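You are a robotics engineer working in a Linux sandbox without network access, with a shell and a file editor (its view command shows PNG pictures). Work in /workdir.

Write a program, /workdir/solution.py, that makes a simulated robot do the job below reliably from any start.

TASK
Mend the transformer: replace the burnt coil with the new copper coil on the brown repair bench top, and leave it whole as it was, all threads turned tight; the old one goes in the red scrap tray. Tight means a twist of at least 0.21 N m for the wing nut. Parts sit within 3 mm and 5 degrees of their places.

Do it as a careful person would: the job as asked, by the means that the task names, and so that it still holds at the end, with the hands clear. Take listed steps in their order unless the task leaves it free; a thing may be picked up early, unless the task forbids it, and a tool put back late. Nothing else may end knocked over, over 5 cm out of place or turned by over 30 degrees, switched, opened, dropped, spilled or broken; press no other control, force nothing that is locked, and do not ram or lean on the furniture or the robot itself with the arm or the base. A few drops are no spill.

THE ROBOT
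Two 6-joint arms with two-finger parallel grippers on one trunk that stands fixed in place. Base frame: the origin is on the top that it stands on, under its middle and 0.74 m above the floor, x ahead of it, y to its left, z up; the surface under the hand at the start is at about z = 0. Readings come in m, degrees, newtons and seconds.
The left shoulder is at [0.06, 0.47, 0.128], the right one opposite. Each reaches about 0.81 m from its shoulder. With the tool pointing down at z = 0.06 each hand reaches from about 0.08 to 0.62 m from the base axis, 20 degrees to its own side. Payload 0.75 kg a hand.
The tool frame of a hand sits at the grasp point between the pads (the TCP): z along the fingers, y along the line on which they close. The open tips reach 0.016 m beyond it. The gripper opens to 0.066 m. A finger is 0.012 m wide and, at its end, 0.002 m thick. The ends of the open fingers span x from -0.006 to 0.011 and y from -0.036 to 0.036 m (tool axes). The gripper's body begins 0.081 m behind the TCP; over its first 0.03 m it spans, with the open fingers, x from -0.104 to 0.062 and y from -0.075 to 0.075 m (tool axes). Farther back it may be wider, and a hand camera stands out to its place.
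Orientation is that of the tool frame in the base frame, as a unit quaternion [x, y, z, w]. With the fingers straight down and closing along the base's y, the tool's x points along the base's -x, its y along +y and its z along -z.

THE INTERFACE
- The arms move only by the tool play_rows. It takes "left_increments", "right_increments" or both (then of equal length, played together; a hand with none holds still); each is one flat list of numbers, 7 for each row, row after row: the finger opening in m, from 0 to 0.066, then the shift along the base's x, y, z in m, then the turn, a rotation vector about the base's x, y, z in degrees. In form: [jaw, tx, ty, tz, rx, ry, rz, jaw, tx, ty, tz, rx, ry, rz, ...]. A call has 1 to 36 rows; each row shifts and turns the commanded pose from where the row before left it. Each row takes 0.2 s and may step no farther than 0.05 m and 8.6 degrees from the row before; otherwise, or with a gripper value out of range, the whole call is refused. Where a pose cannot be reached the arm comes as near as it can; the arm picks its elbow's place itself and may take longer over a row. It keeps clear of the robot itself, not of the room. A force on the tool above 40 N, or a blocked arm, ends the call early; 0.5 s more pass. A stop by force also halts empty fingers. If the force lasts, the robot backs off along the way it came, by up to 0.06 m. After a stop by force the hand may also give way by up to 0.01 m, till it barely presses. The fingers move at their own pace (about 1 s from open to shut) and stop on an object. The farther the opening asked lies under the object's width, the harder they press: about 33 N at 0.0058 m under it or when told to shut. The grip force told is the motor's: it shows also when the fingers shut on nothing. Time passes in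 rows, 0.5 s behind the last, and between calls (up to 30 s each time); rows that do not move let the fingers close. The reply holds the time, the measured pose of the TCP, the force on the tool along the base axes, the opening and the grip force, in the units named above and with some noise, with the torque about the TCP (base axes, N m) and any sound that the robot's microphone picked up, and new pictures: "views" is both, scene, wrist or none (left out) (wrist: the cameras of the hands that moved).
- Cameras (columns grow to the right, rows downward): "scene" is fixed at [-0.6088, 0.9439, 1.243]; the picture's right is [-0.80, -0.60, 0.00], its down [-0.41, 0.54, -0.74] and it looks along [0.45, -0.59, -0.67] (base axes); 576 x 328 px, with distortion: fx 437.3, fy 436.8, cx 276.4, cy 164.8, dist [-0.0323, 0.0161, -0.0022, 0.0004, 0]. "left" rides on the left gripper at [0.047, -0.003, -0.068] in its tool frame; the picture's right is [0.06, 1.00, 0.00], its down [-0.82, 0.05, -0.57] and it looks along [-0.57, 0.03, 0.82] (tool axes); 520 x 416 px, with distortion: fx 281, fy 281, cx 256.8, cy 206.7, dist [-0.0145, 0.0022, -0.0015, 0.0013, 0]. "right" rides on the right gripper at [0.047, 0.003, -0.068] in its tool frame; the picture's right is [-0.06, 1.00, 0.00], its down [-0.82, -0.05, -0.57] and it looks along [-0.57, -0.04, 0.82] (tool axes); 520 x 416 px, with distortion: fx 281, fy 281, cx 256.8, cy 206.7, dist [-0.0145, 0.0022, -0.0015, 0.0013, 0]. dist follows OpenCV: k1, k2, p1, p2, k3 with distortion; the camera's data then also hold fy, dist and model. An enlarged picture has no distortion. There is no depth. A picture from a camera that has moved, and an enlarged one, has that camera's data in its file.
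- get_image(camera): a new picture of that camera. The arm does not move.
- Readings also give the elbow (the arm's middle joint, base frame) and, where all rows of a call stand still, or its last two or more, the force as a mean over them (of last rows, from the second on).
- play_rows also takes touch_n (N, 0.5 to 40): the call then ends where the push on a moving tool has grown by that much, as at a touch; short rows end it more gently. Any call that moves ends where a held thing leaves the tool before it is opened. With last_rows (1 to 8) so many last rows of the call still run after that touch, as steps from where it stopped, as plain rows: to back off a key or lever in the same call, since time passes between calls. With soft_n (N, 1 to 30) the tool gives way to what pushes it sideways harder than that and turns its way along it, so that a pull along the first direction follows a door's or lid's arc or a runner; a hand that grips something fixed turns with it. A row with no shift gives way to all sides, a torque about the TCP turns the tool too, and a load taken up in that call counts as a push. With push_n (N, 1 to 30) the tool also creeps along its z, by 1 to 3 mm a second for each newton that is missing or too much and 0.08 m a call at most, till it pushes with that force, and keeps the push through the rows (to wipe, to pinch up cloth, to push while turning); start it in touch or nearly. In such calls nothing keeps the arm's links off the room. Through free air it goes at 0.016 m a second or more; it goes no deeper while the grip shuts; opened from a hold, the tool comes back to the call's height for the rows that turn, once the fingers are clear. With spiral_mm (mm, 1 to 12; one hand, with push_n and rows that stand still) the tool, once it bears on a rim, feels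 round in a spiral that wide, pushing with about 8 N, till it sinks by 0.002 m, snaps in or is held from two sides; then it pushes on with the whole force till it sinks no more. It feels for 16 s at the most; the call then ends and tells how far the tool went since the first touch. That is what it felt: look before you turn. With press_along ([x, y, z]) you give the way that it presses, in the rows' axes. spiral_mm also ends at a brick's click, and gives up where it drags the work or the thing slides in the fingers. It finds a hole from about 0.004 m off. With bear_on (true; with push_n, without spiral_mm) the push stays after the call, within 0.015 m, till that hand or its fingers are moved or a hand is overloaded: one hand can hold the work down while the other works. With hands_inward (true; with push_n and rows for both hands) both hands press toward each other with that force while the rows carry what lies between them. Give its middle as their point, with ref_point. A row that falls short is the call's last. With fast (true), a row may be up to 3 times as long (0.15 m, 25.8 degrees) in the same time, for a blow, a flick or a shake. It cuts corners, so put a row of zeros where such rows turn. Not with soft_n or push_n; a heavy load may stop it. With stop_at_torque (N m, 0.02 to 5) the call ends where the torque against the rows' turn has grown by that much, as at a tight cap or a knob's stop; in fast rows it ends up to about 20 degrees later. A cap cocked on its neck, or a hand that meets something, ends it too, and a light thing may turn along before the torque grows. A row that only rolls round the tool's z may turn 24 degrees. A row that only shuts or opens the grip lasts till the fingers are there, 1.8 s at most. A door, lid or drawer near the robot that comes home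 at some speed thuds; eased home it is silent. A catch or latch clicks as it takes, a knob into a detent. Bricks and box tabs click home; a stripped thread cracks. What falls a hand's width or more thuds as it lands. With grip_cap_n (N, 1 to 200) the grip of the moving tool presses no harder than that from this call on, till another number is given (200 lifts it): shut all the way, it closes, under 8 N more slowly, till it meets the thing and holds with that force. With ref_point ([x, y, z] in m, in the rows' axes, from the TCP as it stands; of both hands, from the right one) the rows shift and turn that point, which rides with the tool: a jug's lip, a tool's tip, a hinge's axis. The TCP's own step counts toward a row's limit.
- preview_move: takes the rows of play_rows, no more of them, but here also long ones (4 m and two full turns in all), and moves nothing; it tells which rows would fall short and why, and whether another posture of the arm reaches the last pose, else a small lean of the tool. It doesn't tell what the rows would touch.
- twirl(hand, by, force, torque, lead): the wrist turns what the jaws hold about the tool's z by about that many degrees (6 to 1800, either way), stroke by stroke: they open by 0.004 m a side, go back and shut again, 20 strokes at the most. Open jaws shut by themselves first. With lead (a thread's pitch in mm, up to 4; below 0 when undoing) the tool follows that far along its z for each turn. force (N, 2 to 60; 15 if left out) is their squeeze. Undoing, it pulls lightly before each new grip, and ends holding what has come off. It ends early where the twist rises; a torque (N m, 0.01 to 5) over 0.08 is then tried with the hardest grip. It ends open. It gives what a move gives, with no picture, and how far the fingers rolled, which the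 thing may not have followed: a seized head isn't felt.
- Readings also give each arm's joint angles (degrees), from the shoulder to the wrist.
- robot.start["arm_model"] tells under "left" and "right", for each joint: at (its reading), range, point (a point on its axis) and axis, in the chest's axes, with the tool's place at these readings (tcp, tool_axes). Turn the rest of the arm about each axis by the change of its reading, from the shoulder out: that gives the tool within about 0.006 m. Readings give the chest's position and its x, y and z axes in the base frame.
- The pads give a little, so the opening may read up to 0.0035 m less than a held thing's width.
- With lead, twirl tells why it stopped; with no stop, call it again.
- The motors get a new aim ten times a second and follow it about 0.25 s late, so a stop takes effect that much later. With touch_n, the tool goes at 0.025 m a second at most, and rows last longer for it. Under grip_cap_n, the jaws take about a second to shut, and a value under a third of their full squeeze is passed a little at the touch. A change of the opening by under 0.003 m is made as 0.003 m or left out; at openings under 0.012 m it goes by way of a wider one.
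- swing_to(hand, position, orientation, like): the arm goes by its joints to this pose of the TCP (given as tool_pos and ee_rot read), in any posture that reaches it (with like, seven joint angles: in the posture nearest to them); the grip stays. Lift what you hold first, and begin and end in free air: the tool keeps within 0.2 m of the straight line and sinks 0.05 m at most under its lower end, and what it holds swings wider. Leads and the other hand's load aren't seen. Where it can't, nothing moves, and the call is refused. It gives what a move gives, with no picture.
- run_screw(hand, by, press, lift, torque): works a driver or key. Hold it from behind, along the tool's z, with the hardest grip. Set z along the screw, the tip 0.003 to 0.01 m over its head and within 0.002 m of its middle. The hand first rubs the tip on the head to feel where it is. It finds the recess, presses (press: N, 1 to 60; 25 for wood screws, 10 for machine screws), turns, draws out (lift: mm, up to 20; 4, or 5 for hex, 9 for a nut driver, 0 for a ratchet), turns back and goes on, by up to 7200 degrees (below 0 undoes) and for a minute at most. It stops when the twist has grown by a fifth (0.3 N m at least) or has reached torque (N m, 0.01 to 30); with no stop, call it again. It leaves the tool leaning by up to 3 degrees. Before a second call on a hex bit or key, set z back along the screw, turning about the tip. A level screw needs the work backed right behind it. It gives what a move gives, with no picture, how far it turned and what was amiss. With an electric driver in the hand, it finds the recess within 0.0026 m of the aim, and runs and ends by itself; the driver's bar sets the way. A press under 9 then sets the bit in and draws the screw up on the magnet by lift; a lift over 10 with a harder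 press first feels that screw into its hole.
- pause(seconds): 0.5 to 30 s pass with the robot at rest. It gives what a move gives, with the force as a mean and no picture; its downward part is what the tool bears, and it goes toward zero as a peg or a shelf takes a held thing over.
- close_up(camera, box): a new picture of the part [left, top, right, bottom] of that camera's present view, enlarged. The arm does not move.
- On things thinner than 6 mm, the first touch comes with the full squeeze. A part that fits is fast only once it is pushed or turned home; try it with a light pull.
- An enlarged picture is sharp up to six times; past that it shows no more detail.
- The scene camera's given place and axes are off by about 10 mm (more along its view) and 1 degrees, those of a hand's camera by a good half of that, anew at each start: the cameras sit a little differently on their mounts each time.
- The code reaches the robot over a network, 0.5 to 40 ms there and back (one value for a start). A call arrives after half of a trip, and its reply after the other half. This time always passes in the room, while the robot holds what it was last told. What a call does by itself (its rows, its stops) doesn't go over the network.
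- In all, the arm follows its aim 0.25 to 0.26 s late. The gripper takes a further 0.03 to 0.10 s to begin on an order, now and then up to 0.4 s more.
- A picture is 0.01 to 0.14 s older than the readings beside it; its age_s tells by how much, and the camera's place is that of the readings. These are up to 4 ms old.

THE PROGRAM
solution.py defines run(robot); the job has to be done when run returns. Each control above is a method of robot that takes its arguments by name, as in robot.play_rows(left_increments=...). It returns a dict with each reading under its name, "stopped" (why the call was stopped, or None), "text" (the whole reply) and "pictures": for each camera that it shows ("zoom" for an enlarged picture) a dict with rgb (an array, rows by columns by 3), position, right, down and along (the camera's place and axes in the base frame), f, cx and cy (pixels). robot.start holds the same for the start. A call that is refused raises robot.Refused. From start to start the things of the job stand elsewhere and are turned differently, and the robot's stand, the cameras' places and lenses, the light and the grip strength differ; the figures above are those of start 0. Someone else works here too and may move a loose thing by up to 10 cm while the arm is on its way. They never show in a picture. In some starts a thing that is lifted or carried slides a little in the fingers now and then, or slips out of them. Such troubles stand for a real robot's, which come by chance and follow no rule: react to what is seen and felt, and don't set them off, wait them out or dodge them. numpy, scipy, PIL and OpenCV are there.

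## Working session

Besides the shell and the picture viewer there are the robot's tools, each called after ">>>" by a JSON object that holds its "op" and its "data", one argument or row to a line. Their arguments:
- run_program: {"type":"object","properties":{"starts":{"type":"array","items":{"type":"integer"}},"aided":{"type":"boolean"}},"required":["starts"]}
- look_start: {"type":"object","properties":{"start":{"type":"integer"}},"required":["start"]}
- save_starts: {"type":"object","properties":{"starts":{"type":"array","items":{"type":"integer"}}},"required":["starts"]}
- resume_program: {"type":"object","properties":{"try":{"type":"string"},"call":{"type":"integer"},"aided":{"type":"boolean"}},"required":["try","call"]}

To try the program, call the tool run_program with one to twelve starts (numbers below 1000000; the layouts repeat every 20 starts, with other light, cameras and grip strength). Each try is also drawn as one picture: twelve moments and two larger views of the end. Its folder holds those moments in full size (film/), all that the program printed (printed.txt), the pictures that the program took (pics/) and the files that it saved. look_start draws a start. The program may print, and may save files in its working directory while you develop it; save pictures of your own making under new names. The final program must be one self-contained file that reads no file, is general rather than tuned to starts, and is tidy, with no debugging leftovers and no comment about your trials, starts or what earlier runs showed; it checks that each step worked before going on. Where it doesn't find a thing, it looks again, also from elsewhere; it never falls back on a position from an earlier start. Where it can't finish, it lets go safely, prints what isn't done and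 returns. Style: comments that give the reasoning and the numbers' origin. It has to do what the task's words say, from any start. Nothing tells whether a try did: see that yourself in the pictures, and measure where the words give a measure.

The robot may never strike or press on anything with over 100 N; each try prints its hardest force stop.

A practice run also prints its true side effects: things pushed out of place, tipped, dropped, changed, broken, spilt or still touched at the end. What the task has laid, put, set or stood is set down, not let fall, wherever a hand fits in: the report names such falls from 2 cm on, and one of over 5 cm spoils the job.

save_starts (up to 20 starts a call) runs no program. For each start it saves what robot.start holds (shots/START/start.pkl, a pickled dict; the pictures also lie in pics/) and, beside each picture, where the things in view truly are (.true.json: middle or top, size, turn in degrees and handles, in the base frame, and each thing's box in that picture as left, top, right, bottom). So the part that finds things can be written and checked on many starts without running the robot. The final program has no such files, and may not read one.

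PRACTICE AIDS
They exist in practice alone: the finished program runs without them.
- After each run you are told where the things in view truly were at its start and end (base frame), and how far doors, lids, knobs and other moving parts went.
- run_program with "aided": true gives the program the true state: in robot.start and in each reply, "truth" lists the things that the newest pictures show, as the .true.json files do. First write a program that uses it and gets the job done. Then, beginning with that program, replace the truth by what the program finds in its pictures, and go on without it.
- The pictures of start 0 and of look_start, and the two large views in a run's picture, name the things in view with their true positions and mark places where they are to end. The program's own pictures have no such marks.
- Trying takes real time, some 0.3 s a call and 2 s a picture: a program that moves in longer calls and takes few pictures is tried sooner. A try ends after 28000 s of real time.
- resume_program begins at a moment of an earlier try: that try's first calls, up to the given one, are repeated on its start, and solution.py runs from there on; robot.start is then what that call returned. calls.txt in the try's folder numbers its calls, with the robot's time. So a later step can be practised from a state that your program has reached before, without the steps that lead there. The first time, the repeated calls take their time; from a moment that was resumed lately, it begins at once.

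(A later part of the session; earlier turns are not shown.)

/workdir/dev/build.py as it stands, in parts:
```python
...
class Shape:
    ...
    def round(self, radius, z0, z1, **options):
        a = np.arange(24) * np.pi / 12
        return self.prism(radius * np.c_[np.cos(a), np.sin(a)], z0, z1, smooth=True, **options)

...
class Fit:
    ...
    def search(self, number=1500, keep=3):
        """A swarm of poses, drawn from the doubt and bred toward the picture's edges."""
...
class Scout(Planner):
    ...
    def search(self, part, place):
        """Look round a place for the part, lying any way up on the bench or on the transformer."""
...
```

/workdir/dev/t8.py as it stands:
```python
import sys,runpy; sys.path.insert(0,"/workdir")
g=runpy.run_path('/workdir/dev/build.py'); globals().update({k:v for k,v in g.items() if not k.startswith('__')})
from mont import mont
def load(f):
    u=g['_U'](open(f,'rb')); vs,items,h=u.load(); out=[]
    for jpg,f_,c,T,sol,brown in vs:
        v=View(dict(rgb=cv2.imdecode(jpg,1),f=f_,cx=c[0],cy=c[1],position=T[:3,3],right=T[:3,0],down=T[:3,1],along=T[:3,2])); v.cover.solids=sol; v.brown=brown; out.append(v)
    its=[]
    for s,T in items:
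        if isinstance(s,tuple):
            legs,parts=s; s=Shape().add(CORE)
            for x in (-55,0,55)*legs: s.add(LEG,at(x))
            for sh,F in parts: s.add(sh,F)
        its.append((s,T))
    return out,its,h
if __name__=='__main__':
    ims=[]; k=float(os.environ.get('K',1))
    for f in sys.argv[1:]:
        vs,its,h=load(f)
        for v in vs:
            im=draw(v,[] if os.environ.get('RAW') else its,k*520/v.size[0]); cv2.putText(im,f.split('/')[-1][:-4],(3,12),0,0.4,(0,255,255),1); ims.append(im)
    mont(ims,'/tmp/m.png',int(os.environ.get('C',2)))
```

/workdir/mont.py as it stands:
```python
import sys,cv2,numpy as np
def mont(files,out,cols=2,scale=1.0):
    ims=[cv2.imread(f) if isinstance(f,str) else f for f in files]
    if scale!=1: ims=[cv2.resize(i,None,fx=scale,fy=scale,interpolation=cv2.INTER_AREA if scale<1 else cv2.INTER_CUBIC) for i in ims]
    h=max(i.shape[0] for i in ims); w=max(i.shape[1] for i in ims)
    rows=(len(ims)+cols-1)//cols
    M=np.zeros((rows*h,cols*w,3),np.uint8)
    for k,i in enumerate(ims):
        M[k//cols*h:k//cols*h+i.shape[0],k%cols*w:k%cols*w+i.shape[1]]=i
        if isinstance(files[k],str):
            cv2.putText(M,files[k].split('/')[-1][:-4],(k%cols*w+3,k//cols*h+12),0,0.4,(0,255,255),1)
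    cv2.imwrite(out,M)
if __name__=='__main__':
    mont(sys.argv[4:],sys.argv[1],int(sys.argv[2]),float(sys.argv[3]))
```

```bash
cd /workdir; for s in 14 5 10 2; do echo == $s; grep -E "MISHAP|LOCATED|STOPPED|DROP|RECOV|FAILED|plan|gripped|strangers" runs/038_start$s/notes.txt | sed -e 's/ was \[.*//' -e 's/  */ /g' -e 's/others.*//' | cut -c1-190 | head -48; done
```

```text
== 14
[67 151] plan new coil 2.9 right twist -72 tilt 0 lean 0 across 180 
[68 151] plan new coil 3.0 right twist -72 tilt 5 lean 5 across 180 
[69 151] plan new coil 3.1 right twist -73 tilt 5 lean 5 across 180 
[70 151] plan new coil 3.5 right twist 105 tilt 0 lean 0 across -0 
[71 151] plan new coil 3.6 right twist 106 tilt 5 lean 5 across -0 
[72 151] plan new coil 3.7 right twist -73 tilt 10 lean 10 across 180 
[73 151] plan new coil 3.8 right twist 105 tilt 5 lean 5 across -0 
[74 151] plan new coil 4.2 right twist 106 tilt 10 lean 10 across -0 
[75 151] plan new coil 4.2 right twist -71 tilt 10 lean 10 across 180 
[76 151] plan new coil 4.8 right twist -74 tilt 15 lean 15 across 180 
[77 151] plan new coil 5.0 right twist 107 tilt 15 lean 15 across -0 
[78 151] plan new coil 5.2 right twist 104 tilt 10 lean 10 across -0 
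[79 151] plan new coil 6.3 right twist 107 tilt 20 lean 20 across -0 
[80 151] plan new coil 6.6 right twist -71 tilt 15 lean 15 across 180 
[81 151] plan new coil 6.7 right twist -74 tilt 20 lean 20 across 180 
[82 151] plan new coil 8.0 right twist 104 tilt 15 lean 15 across -0 
[83 151] plan new coil 10.1 right twist -70 tilt 20 lean 20 across 180 
[84 151] plan new coil 13.7 right twist 103 tilt 20 lean 20 across -0 
[85 151] plan new coil 16.7 right MAKESHIFT twist 16 tilt 5 lean 5 across -90 
[95 198] gripped new coil 0 0.0456 28.3 [-0.03 0.11 0.12 0.1 0.02 -0.01]
[98 200] MISHAP Crooked dropstep ['']
[112 220] plan new coil 1.6 right twist -89 tilt 0 lean 0 across 180 
[121 234] gripped new coil 0 0.0515 29.7 [ 0.01 -0.56 -0.86 -0.19 -0.01 -0.09]
[129 245] DROP copper coil [ 107.71 -137.78 120.79] -> [([255.0, 15.0, 56.0], -90.0, 0), ([226.0, -179.0, 26.0], 62.0, 90), ([255.0, -95.0, 56.0], -90.0, 0), ([255.0, 15.0, 56.0], -90.0, 0),
[129 245] MISHAP Missing dropstep ['new coil']
[135 259] LOCATED new coil False [ 199.28 -164.6 26.62 -53.17 88.97 -89.61]
[135 259] plan new coil 22.3 right MAKESHIFT twist 91 tilt 29 lean 60 across -90 
[189 328] gripped new coil -1 0.0612 0.0 [ 9.3 -8.1 -2.7 1.86 -2.25 3.28]
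[192 332] MISHAP Missing dropstep ['new coil']
[198 349] LOCATED new coil False [ 219.15 -179.28 43.7 -89.62 149.81 2.82]
[198 349] plan new coil 29.4 right MAKESHIFT twist 89 tilt 42 lean 140 across -90 
[227 410] gripped new coil -1 0.0456 30.1 [-0.16 0.9 -0.2 0.19 -0.38 -0.28]
[230 412] MISHAP Crooked dropstep ['']
[245 435] plan new coil 17.1 right MAKESHIFT twist 107 tilt 20 lean 60 across 90 
[250 446] MISHAP Missing dropstep ['new coil']
[256 465] LOCATED new coil False [ 119.88 -135.58 61.07 118.3 134.66 0.37]
[256 465] plan new coil 24.9 right MAKESHIFT twist 17 tilt 35 lean 145 across 180 
[257 465] plan new coil 24.9 right MAKESHIFT twist -73 tilt 36 lean 145 across -90 
[269 482] gripped new coil 1 0.0456 29.0 [-0.31 0.24 0.7 -0.23 -0.06 0.05]
[272 485] MISHAP Crooked dropstep ['']
[287 508] plan new coil 18.3 right MAKESHIFT twist -77 tilt 39 lean 50 across 90 
[288 508] plan new coil 18.3 right MAKESHIFT twist -77 tilt 34 lean 55 across 90 
[289 508] plan new coil 18.5 right MAKESHIFT twist 102 tilt 39 lean 50 across -90 
[300 523] gripped new coil 2 0.0456 29.3 [ 0.69 -0.2 -0.17 0.01 -0.27 0.45]
[303 526] MISHAP Crooked dropstep ['']
[318 549] plan new coil 1.6 right twist -89 tilt 0 lean 0 across 180 
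[319 549] plan new coil 1.6 right twist 90 tilt 0 lean 0 across -0 
[320 549] plan new coil 1.8 right twist -89 tilt 5 lean 5 across 180 
== 5
[72 167] plan new coil 5.1 right twist 136 tilt 0 lean 0 across 180 
[87 218] gripped new coil 3 0.0515 27.0 [ 0.35 0.44 0.16 -0.08 -0.15 -0.17]
[96 234] DROP copper coil [ 124.6 -127.79 124.75] -> [([64.0, -45.0, 26.0], -30.0, 90), ([205.0, -45.0, 56.0], -90.0, 0), ([64.0, -45.0, 26.0], -30.0, 90), ([205.0, -45.0, 56.0], -90.0, 0)]
[96 234] MISHAP Missing dropstep ['new coil']
[102 248] LOCATED new coil False [ 41.16 -70.16 26.39 -87.91 23.28 -23.23]
[102 248] plan new coil 54.8 right MAKESHIFT twist -30 tilt 10 lean 100 across 90 
[103 248] plan new coil 57.3 right MAKESHIFT twist 149 tilt 30 lean 120 across -90 
[104 248] plan new coil 57.5 right MAKESHIFT twist -31 tilt 35 lean 125 across 90 
[105 248] plan new coil 58.5 right MAKESHIFT twist 149 tilt 35 lean 125 across -90 
[106 248] plan new coil 59.7 right MAKESHIFT twist -31 tilt 40 lean 130 across 90 
[107 248] plan new coil 60.1 right MAKESHIFT twist -30 tilt 15 lean 105 across 90 
[108 248] plan new coil 61.7 right MAKESHIFT twist 150 tilt 30 lean 60 across -90 
[110 270] plan new coil 61.9 left MAKESHIFT twist -29 tilt 30 lean 60 across -90 
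[111 270] plan new coil 62.1 right MAKESHIFT twist 149 tilt 40 lean 130 across -90 
[112 270] plan new coil 62.9 right MAKESHIFT twist -30 tilt 20 lean 70 across 90 
[113 270] plan new coil 63.5 left MAKESHIFT twist -29 tilt 0 lean 90 across -90 
[114 270] plan new coil 63.6 left MAKESHIFT twist 151 tilt 10 lean 100 across 90 
[115 270] plan new coil 64.1 right MAKESHIFT twist 149 tilt 0 lean 90 across -90 
[116 270] plan new coil 64.3 right MAKESHIFT twist -31 tilt 45 lean 135 across 90 
[117 270] plan new coil 64.5 right MAKESHIFT twist 149 tilt 5 lean 95 across -90 
[118 270] plan new coil 65.4 left MAKESHIFT twist 151 tilt 20 lean 70 across 90 
[119 270] plan new coil 65.5 right MAKESHIFT twist -30 tilt 40 lean 50 across 90 
[120 270] plan new coil 66.3 left MAKESHIFT twist -29 tilt 5 lean 95 across -90 
[121 270] plan new coil 66.5 right MAKESHIFT twist -30 tilt 5 lean 95 across 90 
[122 270] plan new coil 66.5 right MAKESHIFT twist -31 tilt 30 lean 120 across 90 
[123 270] plan new coil 66.7 right MAKESHIFT twist 149 tilt 45 lean 135 across -90 
[124 270] plan new coil 67.5 right MAKESHIFT twist 149 tilt 25 lean 115 across -90 
[125 270] plan new coil 67.8 right MAKESHIFT twist 150 tilt 40 lean 50 across -90 
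[126 270] plan new coil 68.2 right MAKESHIFT twist 149 tilt 10 lean 100 across -90 
[127 270] plan new coil 68.2 right MAKESHIFT twist -30 tilt 35 lean 55 across 90 
[128 270] plan new coil 68.2 left MAKESHIFT twist -29 tilt 25 lean 65 across -90 
[129 270] plan new coil 68.5 right MAKESHIFT twist 150 tilt 35 lean 55 across -90 
[130 270] plan new coil 68.6 right MAKESHIFT twist -30 tilt 45 lean 45 across 90 
[131 270] plan new coil 69.3 right MAKESHIFT twist -30 tilt 25 lean 65 across 90 
[132 270] plan new coil 69.5 right MAKESHIFT twist -30 tilt 30 lean 60 across 90 
[133 270] plan new coil 70.1 right MAKESHIFT twist 150 tilt 25 lean 65 across -90 
[134 270] plan new coil 70.1 right MAKESHIFT twist -30 tilt 15 lean 75 across 90 
[135 270] plan new coil 70.3 right MAKESHIFT twist 150 tilt 45 lean 45 across -90 
[136 270] plan new coil 71.3 left MAKESHIFT twist -29 tilt 35 lean 55 across -90 
[137 270] plan new coil 72.1 right MAKESHIFT twist -31 tilt 25 lean 115 across 90 
[138 270] plan new coil 72.2 left MAKESHIFT twist -29 tilt 20 lean 70 across -90 
[139 270] plan new coil 72.4 left MAKESHIFT twist 151 tilt 5 lean 95 across 90 
[140 270] plan new coil 72.5 left MAKESHIFT twist 151 tilt 25 lean 65 across 90 
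[141 270] plan new coil 72.6 right MAKESHIFT twist -31 tilt 20 lean 110 across 90 
[142 270] plan new coil 72.6 left MAKESHIFT twist 151 tilt 15 lean 75 across 90 
[143 270] plan new coil 72.7 left MAKESHIFT twist 151 tilt 15 lean 105 across 90 
[144 270] plan new coil 73.4 left MAKESHIFT twist -29 tilt 10 lean 100 across -90 
[145 270] plan new coil 73.9 left MAKESHIFT twist -29 tilt 40 lean 50 across -90 
== 10
[67 155] plan new coil 2.8 right twist 7 tilt 10 lean 10 across -0 
[79 186] gripped new coil 1 0.0515 25.9 [-0.19 0.31 -0.85 0.28 -0.14 -0.24]
[87 196] DROP copper coil [ 50.11 -166.51 121.96] -> [([53.0, -81.0, 23.0], 68.0, 90), ([155.0, -95.0, 56.0], -90.0, 0), ([53.0, -81.0, 23.0], 68.0, 90), ([155.0, -95.0, 56.0], -90.0, 0)]
[87 196] MISHAP Missing dropstep ['new coil']
[93 212] LOCATED new coil False [ 27.95 -96.14 22.44 -107.35 -33.01 -106.91]
[93 212] plan new coil 31.1 right MAKESHIFT twist 122 tilt 45 lean 135 across -0 
[94 212] plan new coil 34.2 right MAKESHIFT twist -58 tilt 45 lean 135 across 180 
[96 237] plan new coil 34.6 left MAKESHIFT twist -54 tilt 30 lean 60 across -0 
[97 237] plan new coil 35.4 right MAKESHIFT twist 122 tilt 40 lean 130 across -0 
[98 237] plan new coil 35.6 right MAKESHIFT twist 124 tilt 30 lean 60 across -0 
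[99 237] plan new coil 40.1 right MAKESHIFT twist -57 tilt 30 lean 120 across 180 
[100 237] plan new coil 41.3 right MAKESHIFT twist -57 tilt 40 lean 130 across 180 
[101 237] plan new coil 41.5 right MAKESHIFT twist -57 tilt 35 lean 125 across 180 
[102 237] plan new coil 42.7 right MAKESHIFT twist -57 tilt 25 lean 115 across 180 
[103 237] plan new coil 43.0 left MAKESHIFT twist -54 tilt 35 lean 55 across -0 
[104 237] plan new coil 43.0 right MAKESHIFT twist 123 tilt 10 lean 100 across -0 
[105 237] plan new coil 43.1 right MAKESHIFT twist -57 tilt 15 lean 105 across 180 
[106 237] plan new coil 43.3 right MAKESHIFT twist 122 tilt 35 lean 125 across -0 
[107 237] plan new coil 43.6 right MAKESHIFT twist -57 tilt 20 lean 110 across 180 
[108 237] plan new coil 43.9 right MAKESHIFT twist 124 tilt 35 lean 55 across -0 
[109 237] plan new coil 44.2 right MAKESHIFT twist 122 tilt 25 lean 115 across -0 
[110 237] plan new coil 44.9 left MAKESHIFT twist -54 tilt 25 lean 65 across -0 
[111 237] plan new coil 45.8 right MAKESHIFT twist 124 tilt 25 lean 65 across -0 
[112 237] plan new coil 46.0 right MAKESHIFT twist 122 tilt 30 lean 120 across -0 
[113 237] plan new coil 46.0 right MAKESHIFT twist -56 tilt 10 lean 80 across 180 
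[114 237] plan new coil 46.1 right MAKESHIFT twist 122 tilt 15 lean 105 across -0 
[115 237] plan new coil 46.1 right MAKESHIFT twist 122 tilt 20 lean 110 across -0 
[116 237] plan new coil 46.1 right MAKESHIFT twist -56 tilt 15 lean 75 across 180 
[117 237] plan new coil 46.6 right MAKESHIFT twist -56 tilt 1 lean 90 across 180 
[118 237] plan new coil 46.8 right MAKESHIFT twist -56 tilt 5 lean 85 across 180 
[119 237] plan new coil 46.9 right MAKESHIFT twist -56 tilt 5 lean 95 across 180 
[120 237] plan new coil 47.4 right MAKESHIFT twist 123 tilt 5 lean 85 across -0 
[121 237] plan new coil 47.5 left MAKESHIFT twist -54 tilt 20 lean 70 across -0 
[122 237] plan new coil 47.7 right MAKESHIFT twist 123 tilt 15 lean 75 across -0 
[123 237] plan new coil 47.7 right MAKESHIFT twist 123 tilt 20 lean 70 across -0 
[124 237] plan new coil 48.1 right MAKESHIFT twist 123 tilt 10 lean 80 across -0 
[125 237] plan new coil 48.6 left MAKESHIFT twist -54 tilt 15 lean 75 across -0 
[126 237] plan new coil 48.7 right MAKESHIFT twist 123 tilt 5 lean 95 across -0 
[127 237] plan new coil 48.7 right MAKESHIFT twist 123 tilt 1 lean 90 across -0 
[128 237] plan new coil 48.7 right MAKESHIFT twist -57 tilt 10 lean 100 across 180 
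[129 237] plan new coil 49.0 left MAKESHIFT twist 125 tilt 15 lean 75 across 180 
[130 237] plan new coil 50.4 left MAKESHIFT twist 125 tilt 10 lean 80 across 180 
[131 237] plan new coil 50.8 left MAKESHIFT twist -54 tilt 10 lean 80 across -0 
[132 237] plan new coil 52.4 left MAKESHIFT twist -54 tilt 5 lean 85 across -0 
[133 237] plan new coil 53.3 left MAKESHIFT twist 126 tilt 5 lean 85 across 180 
[134 237] plan new coil 55.5 left MAKESHIFT twist 126 tilt 1 lean 90 across 180 
[135 237] plan new coil 56.4 left MAKESHIFT twist -54 tilt 1 lean 90 across -0 
[136 237] plan new coil 57.4 left MAKESHIFT twist -54 tilt 10 lean 100 across -0 
== 2
[68 158] plan new coil 6.6 right twist 44 tilt 15 lean 15 across -0 
[69 158] plan new coil 7.0 right twist 44 tilt 20 lean 20 across -0 
[79 194] gripped new coil 1 0.0517 28.9 [-0.12 0.8 -0.44 0.46 0.41 0.08]
[87 204] DROP copper coil [ 20.78 -157.66 122.2 ] -> [([49.0, -87.0, 30.0], 10.0, 0), ([155.0, -95.0, 56.0], -90.0, 0), ([49.0, -87.0, 30.0], 10.0, 0), ([155.0, -95.0, 56.0], -90.0, 0)]
[87 204] MISHAP Missing dropstep ['new coil']
[93 218] LOCATED new coil False [ 51.41 -90.66 -1.01 0.07 0.13 -170.32]
[93 218] plan new coil 6.0 right twist -80 tilt 15 lean 15 across 180 
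[102 232] gripped new coil 0 0.0517 29.6 [ 0.27 -0.31 -1.34 -0.25 -0.07 0.02]
[105 234] RECOVERED
[110 244] DROP copper coil [ 7.56 -171.21 118.52] -> [([15.0, -134.0, 30.0], 96.0, 0), ([155.0, -95.0, 56.0], -90.0, 0), ([15.0, -134.0, 30.0], 96.0, 0), ([155.0, -95.0, 56.0], -90.0, 0)]
[110 244] MISHAP Missing dropstep ['new coil']
[116 258] LOCATED new coil False [ 16.96 -137.2 51.88 132.82 -121.27 1.04]
[116 258] plan new coil 25.0 right MAKESHIFT twist 86 tilt 35 lean 145 across -90 
[156 320] gripped new coil -1 0.0656 0.1 [ -48.27 -121.43 216.96 9.95 -11.22 -75.84]
[159 327] MISHAP Missing dropstep ['new coil']
[165 343] LOCATED new coil False [ 16.52 -136.72 52.4 132.75 -121.23 1.37]
[165 343] plan new coil 25.1 right MAKESHIFT twist -93 tilt 35 lean 145 across 90 
[193 383] gripped new coil -1 0.0455 29.5 [ 1.02 1.01 1.11 1.43 -1.01 -0.02]
[196 385] MISHAP Crooked dropstep ['']
[214 414] plan new coil 19.9 right MAKESHIFT twist 101 tilt 39 lean 50 across 90 
[254 468] gripped new coil -1 0.0658 0.0 [ -8.15 -20.69 17.87 -6.71 4.95 3. ]
[257 471] MISHAP Missing dropstep ['new coil']
[263 489] LOCATED new coil False [ 59.24 -175.77 25.57 -55.28 -88.35 88.3 ]
[263 489] plan new coil 16.9 right MAKESHIFT twist -69 tilt 35 lean 55 across -90 
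[293 531] gripped new coil -1 0.0458 29.8 [ 0.89 -0.2 3.65 2.14 0.04 -0.02]
[296 534] MISHAP Crooked dropstep ['']
[316 564] plan new coil 1.4 right twist -68 tilt 1 lean 0 across 180 
[317 564] plan new coil 1.6 right twist -67 tilt 5 lean 5 across 180 
[318 564] plan new coil 1.6 right twist -68 tilt 6 lean 5 across 180 
[319 564] plan new coil 2.1 right twist 111 tilt 1 lean 0 across -0 
[320 564] plan new coil 2.1 right twist -68 tilt 11 lean 10 across 180 
[321 564] plan new coil 2.1 right twist -67 tilt 10 lean 10 across 180 
[322 564] plan new coil 2.3 right twist 111 tilt 6 lean 5 across -0 
[323 564] plan new coil 2.3 right twist 111 tilt 5 lean 5 across -0 
[324 564] plan new coil 2.8 right twist 110 tilt 11 lean 10 across -0 
[325 564] plan new coil 2.8 right twist 111 tilt 10 lean 10 across -0 
[326 564] plan new coil 3.0 right twist -68 tilt 16 lean 15 across 180 
[327 564] plan new coil 3.1 right twist -67 tilt 15 lean 15 across 180 
[328 564] plan new coil 3.7 right twist 110 tilt 16 lean 15 across -0 
[329 564] plan new coil 3.7 right twist 112 tilt 15 lean 15 across -0 
[330 564] plan new coil 4.4 right twist -69 tilt 21 lean 20 across 180 
[331 564] plan new coil 5.0 right twist -66 tilt 20 lean 20 across 180 
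[332 564] plan new coil 5.1 right twist 112 tilt 20 lean 20 across -0 
[333 564] plan new coil 5.7 right twist 110 tilt 21 lean 20 across -0 
[334 564] plan new coil 15.5 right MAKESHIFT twist 21 tilt 1 lean 0 across -90 
[335 564] plan new coil 15.5 right MAKESHIFT twist -67 tilt 1 lean 0 across 180 
[336 564] plan new coil 15.5 right MAKESHIFT twist 22 tilt 4 lean 5 across -90 
[337 564] plan new coil 15.5 right MAKESHIFT twist -67 tilt 5 lean 5 across 180 
```

```bash
cd /workdir; cat > dev/lg.py <<'EOF'
import pickle,sys,re,numpy as np
np.set_printoptions(precision=1,suppress=True,linewidth=200)
d=sys.argv[1]; L=pickle.load(open('/workdir/runs/%s/log.pkl'%d,'rb'))
ks=[]
for a in sys.argv[2:]:
    ks+=list(range(*map(int,a.split(':')))) if ':' in a else [int(a)]
for k in ks:
    n,kw,r=L[k]
    if n=='preview_move': print(k,n,len(list(kw.values())[0])//7,r['text'][:230]); continue
    if n not in('play_rows','swing_to'): continue
    s=kw.get('hand') or [x for x in kw if 'incr' in x][0].split('_')[0]
    m=re.search(r'hand out of reach.*?\((.*)\)',r.get('text',''))
    print(k,n[:5],s[0],len(kw.get(s+'_increments',[]))//7,'%.0f'%r['clock'],np.array(r[s+'_tool_pos'])*1000,np.array(r[s+'_joint angles'])[[0,1,3,4,5,6]],np.array(r[s+'_wrist_force']).round(),(r['stopped'] or '')[:70],m.group(1)[:90] if m else '')
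EOF
python3 dev/lg.py 038_start14 318:321 136:156; python3 dev/lg.py 038_start2 316 330 117:124;  python3 dev/lg.py 038_start10 93 96 97 103 117; python3 dev/lg.py 038_start5 102 110 113
```

```text
319 preview_move 6 right hand would fall short: row 1, 2 (row 1: joint 5 at its end (1 is at the shoulder); short by 0.045 m and 1.0 degrees; another posture of the arm reaches the last pose)
320 preview_move 6 right hand would fall short: row 1, 2 (row 1: joint 5 at its end (1 is at the shoulder); short by 0.045 m and 1.0 degrees; another posture of the arm reaches the last pose)
136 preview_move 11 every row is in reach
137 play_ r 36 271 [ 227.7 -176.9  122. ] [  44.7    3.6  111.1   27.7   75.4 -118. ] [ 2. -1.  4.]  
138 play_ r 4 273 [ 227.8 -176.8  100.8] [  44.8    5.4  113.1   28.3   71.9 -119.9] [-0.  1. -2.]  
141 play_ r 5 274 [ 226.2 -176.    89.4] [  44.5    5.9  115.3   30.    68.8 -124.1] [ -2. -12.  21.]  
142 play_ r 4 276 [ 226.2 -175.9   89.2] [  44.5    5.8  115.4   30.    68.6 -124.2] [ -1. -10.  20.]  
143 play_ r 4 277 [ 226.3 -178.2   85.9] [  44.5    6.   115.9   29.5   68.2 -123.9] [-2. -3. -3.] stopped in row 3 (right hand): the force on the tool passed its limit  
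144 swing r 0 278 [ 226.7 -178.1   85.5] [  44.6    6.   115.8   29.3   68.  -123.8] [ 1. -1.  2.]  
145 play_ r 4 280 [ 226.7 -179.1   80.3] [  44.5    6.9  115.8   29.3   68.1 -123.4] [ -4. -15.  15.]  
146 play_ r 4 281 [ 226.8 -179.    80.2] [  44.5    6.9  115.8   29.3   68.1 -123.4] [ -3. -17.  16.]  
147 play_ r 4 282 [ 226.8 -178.9   80.2] [  44.5    6.9  115.8   29.3   68.1 -123.4] [ -3. -16.  15.]  
148 play_ r 4 284 [ 226.7 -179.    80.2] [  44.5    7.   115.8   29.4   68.2 -123.4] [ -2. -15.  16.]  
149 play_ r 4 285 [ 226.8 -179.4   80.2] [  44.4    6.9  115.8   29.2   68.2 -123.9] [ 0. -4.  3.] stopped in row 4 (right hand): the force on the tool passed its limit  
150 swing r 0 286 [ 226.8 -179.5   80.2] [  44.4    6.9  115.8   29.2   68.2 -124. ] [-2. -8.  8.]  
151 play_ r 4 287 [ 227.3 -178.5   79.8] [  44.5    7.   115.8   29.4   68.  -123.9] [ -4. -19.  16.]  
152 play_ r 4 288 [ 227.2 -178.4   79.8] [  44.4    7.   115.8   29.4   68.  -123.8] [ -2. -16.  18.]  
153 play_ r 4 290 [ 227.2 -178.5   79.8] [  44.4    7.   115.8   29.4   68.  -123.8] [ -3. -18.  16.]  
154 play_ r 4 291 [ 227.  -178.7   79.8] [  44.4    7.   115.8   29.4   68.1 -123.7] [ -6. -19.  14.]  
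155 play_ r 4 292 [ 226.9 -179.7   79.7] [  44.4    7.   115.8   29.3   68.2 -124.3] [ 1. -5.  6.] stopped in row 4 (right hand): the force on the tool passed its limit  
330 preview_move 7 right hand would fall short: row 1 (row 1: joint 5 at its end (1 is at the shoulder); short by 0.02 m and 0.0 degrees; another posture of the arm reaches the last pose)
117 preview_move 9 every row is in reach
118 play_ r 36 266 [  13.3 -154.   167. ] [99.9  5.5 96.8 -2.4 95.7 -3.3] [  2. -11.  -5.]  row 16: the arm would meet the robot's body; short by 0.001 m and 5.0 degrees
121 play_ r 27 272 [  12.3 -156.9  143.2] [ 99.    6.5 100.4  -0.6  91.7   0.8] [  2. -10.  -3.]  row 24: the arm would meet the robot's body; short by 0.006 m and 6.0 degrees
122 play_ r 13 275 [  10.  -172.4  207.2] [ 87.2 -17.2 114.5  19.6  74.8  65.8] [-1.  9.  4.]  
123 play_ r 13 278 [  16.6 -184.6  262.3] [111.  -32.7 119.9 -20.1  64.5 174.8] [ 2. -2. -7.]  row 10: joint 6 at its end (1 is at the shoulder); short by 0.004 m and 5.0 degrees
96 play_ r 20 237 [ 141.3 -273.6  240.8] [ 68.1 -29.5 115.3  -0.5  91.5  -9. ] [ 0. -1. -2.]  
97 preview_move 8 left hand would fall short: row 7, 8 (row 7: the arm would meet the robot's body; short by 0.017 m and 0.0 degrees; no clear posture reaches the last pose from here)
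103 preview_move 8 right hand would fall short: row 7, 8 (row 7: the arm would meet the robot's body; short by 0.028 m and 0.0 degrees; no clear posture reaches the last pose from here; it does with the tool turned by [11.0, 8.0, 6.0] degrees about 
117 preview_move 8 right hand would fall short: row 7, 8 (row 7: the arm would meet the robot's body; short by 0.03 m and 0.0 degrees; no clear posture reaches the last pose from here; it does with the tool turned by [4.0, 30.0, -4.0] degrees about 
110 play_ r 17 270 [ 143.2 -276.8  239.3] [ 67.1 -29.5 115.6  -0.4  91.9  -4.5] [-0. -0. -0.]  
113 preview_move 8 right hand would fall short: row 7, 8 (row 7: the arm would meet the robot's body; short by 0.066 m and 1.0 degrees; no clear posture reaches the last pose from here)
```

```bash
cd /workdir; sed -n '/^\[135 259\]/,/^\[256 465\] LOC/p' runs/038_start14/notes.txt | grep -vE "fly|dip|STOPPED" | sed -e 's/  */ /g' -e 's/others.*//' | cut -c1-150; C=4 K=0.7 python3 dev/t8.py runs/038_start14/v0140_see.pkl runs/038_start14/v0198_search.pkl runs/038_start14/v0256_search.pkl runs/038_start14/v024[45]_see.pkl runs/038_start14/v0250_see.pkl
```

```text
[135 259] spot new coil 0.80 n328 [ 199.28 -164.6 26.62 79.97 47.79 48.49] [0.78]
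[135 259] spot new coil 0.80 n329 [ 199.17 -164.61 26.78 80.03 47.79 48.47] [0.78]
[135 259] spot new coil 0.65 n403 [ 245.1 -189.15 27.15 -80.78 -48.46 47.74] [0.69]
[135 259] spot new coil 0.63 n348 [ 221.89 -171.04 58.57 -42.84 -172.04 -0.57] [0.63]
[135 259] LOCATED new coil False [ 199.28 -164.6 26.62 -53.17 88.97 -89.61] was [ 107.71 -137.78 120.79 -19.04 -33.53 -94.28]
[135 259] plan new coil 22.3 right MAKESHIFT twist 91 tilt 29 lean 60 across -90 
[140 273] see new coil 0.89 n1145 (1) [-2.45 -0.03 -0.84 0.14 0.3 -0.03]
[162 299] see new coil 0.87 n1415 (1) [-0.41 0.49 0.3 0.05 0.24 0.05]
[189 328] gripped new coil -1 0.0612 0.0 [ 9.3 -8.1 -2.7 1.86 -2.25 3.28]
[192 332] MISHAP Missing dropstep ['new coil']
[198 349] spot new coil 0.64 n226 [ 199.23 -164.41 15.54 109.84 -30.09 114.18] [0.71 0.65]
[198 349] spot new coil 0.70 n278 [ 198.85 -163.16 29.51 110.49 -28.31 111.92] [0.69 0.65]
[198 349] spot new coil 0.84 n244 [ 198.16 -165.66 25.08 79.33 46.57 48.8 ] [0.91 0.81]
[198 349] spot new coil 0.67 n266 [ 243.65 -190.61 26.74 -81.31 -49.17 46.61] [0.78 0.65]
[198 349] spot new coil 0.84 n175 [ 219.15 -179.28 43.7 -152.72 -91.36 -8.4 ] [0.91 0.64]
[198 349] spot new coil 0.78 n308 [ 219.97 -177.6 56.06 -43.17 -173.47 -9.29] [0.66 0.72]
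[198 349] LOCATED new coil False [ 219.15 -179.28 43.7 -89.62 149.81 2.82] was [ 196.42 -164.14 26.08 -53.57 89.46 -89.29]
[198 349] plan new coil 29.4 right MAKESHIFT twist 89 tilt 42 lean 140 across -90 
[202 379] see new coil 0.86 n506 (1) [ 3.64 3.13 -4.18 -7.27 1.41 -0.8 ]
[208 385] see new coil 0.85 n523 (1) [-4.09 0.57 -0.27 2.3 0.94 0.4 ]
[227 410] gripped new coil -1 0.0456 30.1 [-0.16 0.9 -0.2 0.19 -0.38 -0.28]
[228 412] lifted None [ 1.69 3.34 35.69 0.51 -0.34 0.49] F [-0.1 4.6 -1.1]
[230 412] load 0.82 n653 [ 1.61 -0.48 3.52 0.88 1.44 0.37] in hand [ -3.47 13.75 -29.58 -102.51 -103.04 -39.19]
[230 412] MISHAP Crooked dropstep ['']
[230 412] parking new coil 1.2 [ 124.78 -136.25 0. 0. 0. 93.57]
[234 422] load 0.80 n692 [ 0.11 -0.18 0.03 0. -0.21 0.5 ] in hand [ -3.61 13.68 -29.59 -102.31 -103.22 -39.76]
[234 422] free? 0 15 30
[237 425] load 0.75 n672 [ 0.17 -0.22 -1.2 -0.4 1.55 0.17] in hand [ -3.59 14.61 -30.1 -103.42 -104.06 -38.38]
[245 435] see new coil 0.51 n951 (1) [-0.73 3.61 -4.49 2.3 -6.14 0.12]
[245 435] plan new coil 17.1 right MAKESHIFT twist 107 tilt 20 lean 60 across 90 
[250 446] see new coil 0.37 n1237 (1) [-12.19 -1.41 -3. 3.9 6.48 1.02]
[250 446] MISHAP Missing dropstep ['new coil']
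[256 465] spot new coil 0.84 n431 [ 120.51 -135.88 8.89 -0.73 -0.1 97.39] [0.82 0.76]
[256 465] spot new coil 0.65 n314 [ 117.48 -134.13 -3.39 1.42 -0.52 7.17] [0.62 0.59]
[256 465] spot new coil 0.94 n312 [ 119.88 -135.58 61.07 118.3 134.66 0.37] [0.93 0.97]
[256 465] spot new coil 0.83 n287 [ 116.64 -133.41 41.96 -178.3 -11.14 -1.28] [0.86 0.89]
[256 465] LOCATED new coil False [ 119.88 -135.58 61.07 118.3 134.66 0.37] was [ 105.84 -130.59 24.83 58.31 66.46 76.65]
```

View /tmp/m.png

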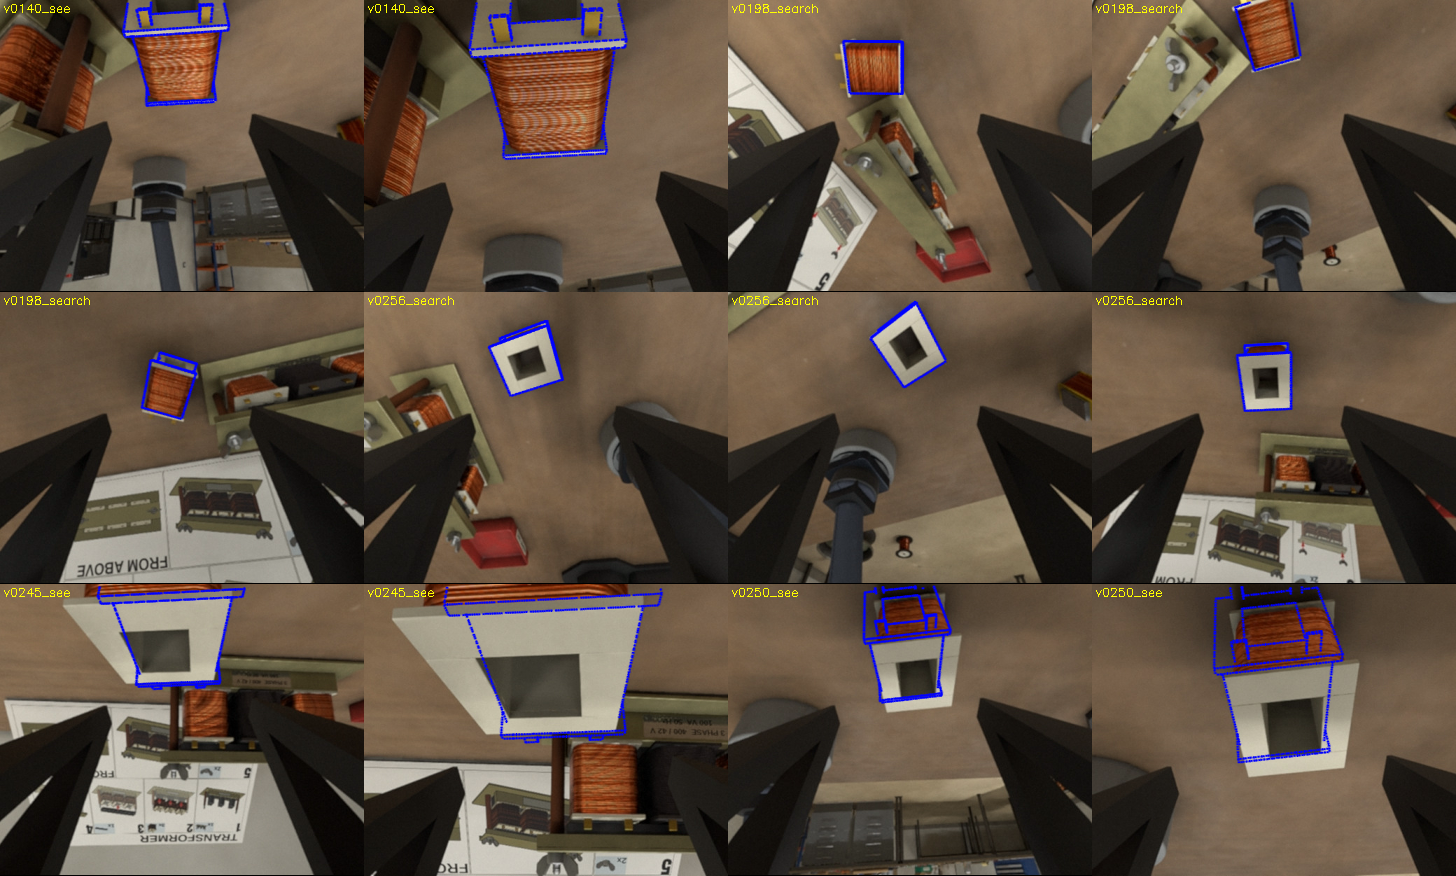

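```bash
cd /workdir; wc -l dev/p*.py dev/exp*.py dev/devhead.py; cat dev/p1_motion.py
```

```text
   289 dev/p1_motion.py
   361 dev/p2_vision.py
    93 dev/p3_parts.py
    40 dev/p3z_bench.py
   358 dev/p4_cell.py
   830 dev/p5_job.py
     8 dev/prof.py
    35 dev/exp.py
    19 dev/exp_job.py
    43 dev/exp_job2.py
    41 dev/devhead.py
  2117 total
from contextlib import suppress
from functools import cached_property, lru_cache

import cv2
import numpy as np
from scipy import ndimage
from scipy.linalg import block_diag
from scipy.spatial import ConvexHull
from scipy.spatial.transform import Rotation as Rot

MM = 0.001
DEG = np.pi / 180
OPEN = 0.066
UP = np.array([0.0, 0.0, 1.0])
ROW_UNITS = np.array([1, 1, 1, DEG, DEG, DEG])


class Failed(Exception):
    """A step could not be made to work."""


class Crooked(Exception):
    """A hand has its part, but not in a way that it can work with."""


class Missing(Exception):
    """A part is not where it was, or has slipped out of the hand."""


class Lost(Exception):
    """The transformer is not where it was."""


MISHAPS = Crooked, Missing, Lost
TROUBLES = Failed, *MISHAPS


# ---------------------------------------------------------------- poses

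def rot(v):
    return cv2.Rodrigues(np.asarray(v, float).reshape(3))[0]


def rotvec(R):
    return Rot.from_matrix(R[:3, :3]).as_rotvec()


def pose(p=(0, 0, 0), R=None):
    T = np.eye(4)
    T[:3, 3] = p
    if R is not None:
        T[:3, :3] = R[:3, :3]
    return T


def inv(T):
    return pose(-T[:3, :3].T @ T[:3, 3], T[:3, :3].T)


def apply(T, P):
    return np.asarray(P, float) @ T[:3, :3].T + T[:3, 3]


def rz(a):
    return rot([0, 0, a])


def yaw_of(T):
    return np.arctan2(T[1, 0], T[0, 0])


def heading_of(T):
    """Which way a tool's camera looks, told by the line on which the fingers close."""
    return np.arctan2(-T[0, 1], T[1, 1])


def tilt_of(T):
    """How far the z axis of a pose is from plumb, up or down."""
    return np.arccos(min(abs(T[2, 2]), 1))


def wrap(a, period=2 * np.pi):
    return (a + period / 2) % period - period / 2


def shifted(T, d):
    return pose(T[:3, 3] + d, T)


def level(T, z=0.0):
    """The pose T set upright at the height z."""
    return pose([*T[:2, 3], z], rz(yaw_of(T)))


def gap(A, B):
    """Shift and turn, along the base axes, that lead from pose A to pose B."""
    return np.r_[B[:3, 3] - A[:3, 3], rotvec(B[:3, :3] @ A[:3, :3].T)]


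def moved(T, d):
    return pose(T[:3, 3] + d[:3], rot(d[3:]) @ T[:3, :3])


def down(p, heading):
    """Tool pointing down at p; its camera looks along the given heading."""
    return pose(p, rz(heading) @ np.diag([-1.0, 1.0, -1.0]))


# ---------------------------------------------------------------- arms

class Arm:
    JOINTS = [0, 1, 3, 4, 5, 6]
    EDGES = np.array([[-0.15, -0.4, -0.8, -0.2, -0.25, -0.22], [0.15, 0.15, 0.1, 0.2, 0.25, 0.22]]) * DEG
    STIFFNESS = np.array([80.0, 80.0, 80.0, 11.0, 11.0, 11.0])

    def __init__(self, cell, side):
        self.cell, self.side = cell, side
        start = cell.robot.start
        model = start['arm_model'][side]
        chest = np.array(start['chest position'])
        self.q_at = np.radians(model['at'])[self.JOINTS]
        self.limits = np.radians(model['range'])[self.JOINTS]
        self.points = np.array(model['point'])[self.JOINTS] + chest
        axes = np.array(model['axis'])[self.JOINTS]
        self.axes = axes / np.linalg.norm(axes, axis=1)[:, None]
        self.tool_at = pose(np.array(model['tcp']) + chest,
                            Rot.from_matrix(np.array(model['tool_axes']).T).as_matrix())
        self.shoulder = self.points[1]
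        self.jaw, self.weight = OPEN, 0.0
        self.read(start)
        self.command, self.learned = self.T, np.zeros((2, 6))

    def chain(self, q):
        """Tool pose and Jacobian at the joint angles q."""
        T = np.eye(4)
        points, axes = np.empty((6, 3)), np.empty((6, 3))
        for j in range(6):
            points[j], axes[j] = apply(T, self.points[j]), T[:3, :3] @ self.axes[j]
            R = rot(self.axes[j] * (q[j] - self.q_at[j]))
            T = T @ pose(self.points[j] - R @ self.points[j], R)
        T = T @ self.tool_at
        return T, np.vstack([np.cross(axes, T[:3, 3] - points).T, axes.T])

    def fk(self, q):
        return self.chain(q)[0]

    def ik(self, T, q):
        q = q.copy()
        for _ in range(40):
            now, J = self.chain(q)
            e = gap(now, T)
            if np.abs(e).max() < 1e-6:
                break
            step = np.linalg.solve(J.T @ J + 1e-5 * np.eye(6), J.T @ e)
            q += step * min(1.0, 0.3 / np.abs(step).max())
        return q

    def read(self, reply):
        s = self.side
        q = np.radians(reply[s + '_joint angles'])[self.JOINTS]
        told = pose(reply[s + '_tool_pos'], Rot.from_quat(reply[s + '_ee_rot']).as_matrix())
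        T, J = self.chain(q)
        w = np.r_[[1 / (0.1 * MM)] * 3, [1 / (0.12 * DEG)] * 3]
        A = np.vstack([J * w[:, None], np.eye(6) / (0.1 * DEG)])
        self.q = q + np.linalg.lstsq(A, np.r_[gap(T, told) * w, np.zeros(6)], rcond=None)[0]
        self.T = self.fk(self.q)
        self.force = np.array(reply.get(s + '_mean force', reply[s + '_wrist_force']))
        self.torque = np.array(reply[s + '_torque'])
        self.width = reply[s + '_grip_width']
        self.squeeze = reply[s + '_gripper_force']

    def rows(self, rows, **options):
        """Play rows of (opening, shift, turn in radians) and keep track of the commanded pose."""
        flat, wanted, command = [], self.command, self.command
        for row in rows:
            # Steps count in tenths of a millimetre; what is rounded off one is made up in the next.
            wanted = moved(wanted, row[1:])
            step = (gap(command, wanted) / ROW_UNITS).round(4)
            command = moved(command, step * ROW_UNITS)
            flat += [float(row[0]), *step.tolist()]
        reply = self.cell.call('play_rows', **{self.side + '_increments': flat}, **options)
        self.jaw, self.command = rows[-1][0], command
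        if reply['stopped']:
            self.sync()
        return reply['stopped']

    def sync(self):
        """Rows only shift the commanded pose. A swing to where the arm is sets it outright."""
        T = self.led(self.q, 0)
        try:
            self.cell.call('swing_to', hand=self.side, position=T[:3, 3].tolist(),
                           orientation=Rot.from_matrix(T[:3, :3]).as_quat().tolist(),
                           like=np.insert(np.degrees(self.q), 2, 0).tolist())
        except self.cell.robot.Refused:
            T = self.T
        self.command = T

    def polar(self, T):
        """Azimuth and distance from the shoulder, and the wrist's twist away from that azimuth."""
        dx, dy = T[:2, 3] - self.shoulder[:2]
        azimuth = np.arctan2(dy, dx)
        return azimuth, np.hypot(dx, dy), wrap(heading_of(T) - azimuth)

    def stretch(self, T):
        """Distance from the shoulder to the wrist."""
        return np.linalg.norm(apply(T @ inv(self.tool_at), self.points[4]) - self.shoulder)

    def led(self, q, way):
        """The pose to command so that the joints go to q (way: -1 or 1) or stay there (way: 0)."""
        T, J = self.chain(q)
        low, high = self.EDGES + self.learned
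        low[1] -= 3.9 * DEG * self.polar(T)[1]
        return self.fk(q + (low + high) / 2 + way * (high - low) / 2 + self.weight * J[2] / self.STIFFNESS)

    def aim(self, poses, **options):
        """Command these poses in turn, within the limits for a row (0.05 m, 8.6 degrees)."""
        rows = []
        for a, b in zip([self.command] + poses, poses):
            d = gap(a, b)
            n = 1 + int(max(np.linalg.norm(d[:3]) / 0.049, np.linalg.norm(d[3:]) / (8.5 * DEG)))
            rows += [np.r_[self.jaw, d / n]] * n
        for k in range(0, len(rows), 36):
            stopped = self.rows(rows[k:k + 36], **options)
            if stopped:
                return stopped
        return None

    def roll_rows(self, angle, step, jaw):
        """Rows that turn the last joint alone; a positive angle is counter-clockwise from above."""
        n = 1 + int(abs(angle) / step)
        return [np.r_[jaw, 0, 0, 0, -self.command[:3, 2] * angle / n]] * n

    def track(self, path, **options):
        """Lead the joints through path, one band ahead of them, and leave the aim where they end."""
        poses, way, last = [], np.zeros(6), self.q
        for q in path:
            way = np.clip(way + (q - last) / (0.15 * DEG), -1, 1)
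            poses.append(self.led(q, way))
            last = q
        return self.aim(poses + [poses[-1], poses[-1], self.led(last, 0)], **options)

    def go(self, *stations, step=0.025, **options):
        """Straight lines through the given readings."""
        path, T = [self.q], self.T
        for station in stations:
            d = gap(T, station)
            n = int(max(1, np.ceil(np.linalg.norm(d[:3]) / step), np.ceil(np.linalg.norm(d[3:]) / (6 * DEG))))
            for k in range(1, n + 1):
                path.append(self.ik(moved(T, d * k / n), path[-1]))
            T = station
        return self.track(path[1:], **options)

    def dip(self, depth, rows=1, **options):
        """Down (or up) by the shoulder alone. Returns how far the tool went."""
        start = self.T[2, 3]
        turn = np.eye(6)[1] * -depth / self.chain(self.q)[1][2, 1]
        self.track([self.q + turn * (k + 1) / rows for k in range(rows)], **options)
        return start - self.T[2, 3]

    def relax(self):
        return self.aim([self.led(self.q, 0)])

    def settle(self, T, tol=0.3 * MM, tol_z=1.5 * MM, tilt=1 * DEG, yaw=1 * DEG, tries=16, point=(0, 0, 0)):
        w = 1 / np.r_[tol, tol, tol_z, tilt, tilt, yaw]
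        goal = T @ pose(point)
        for k in range(tries):
            now, J = self.chain(self.q)
            e = gap(now @ pose(point), goal) * w
            if np.hypot(*e[:2]) < 1 and np.abs(e[2:]).max() < 1:
                return k
            J[:3] += np.cross(J[3:].T, now[:3, :3] @ point).T
            A = J * w[:, None]
            best = None
            for mask in range(1, 64):
                use = [j for j in range(6) if mask >> j & 1]
                dq = np.zeros(6)
                dq[use] = np.linalg.lstsq(A[:, use], e, rcond=None)[0]
                risk = (0.08 * DEG + 0.15 * np.abs(dq[use])) * np.linalg.norm(A[:, use], axis=0)
                cost = np.sum((e - A @ dq) ** 2) + 0.3 * np.sum(risk ** 2)
                if best is None or cost < best[0]:
                    best = cost, dq
            dq = np.clip(best[1], -2 * DEG, 2 * DEG)
            way, before = np.sign(dq), self.q
            self.aim([self.led(before + dq, way)] * 3 + [self.led(before + dq, 0)])
            got = self.q - before
            lesson = 0.4 * (dq - got) + 0.03 * DEG * way * (got * way < 0.25 * np.abs(dq))
            most = np.array([0.6, 1.5, 1.2, 0.6, 1.0, 0.6]) * DEG
            self.learned = np.clip(0.97 * self.learned + lesson * [way <= 0, way >= 0], -most, most)
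        return -1
```

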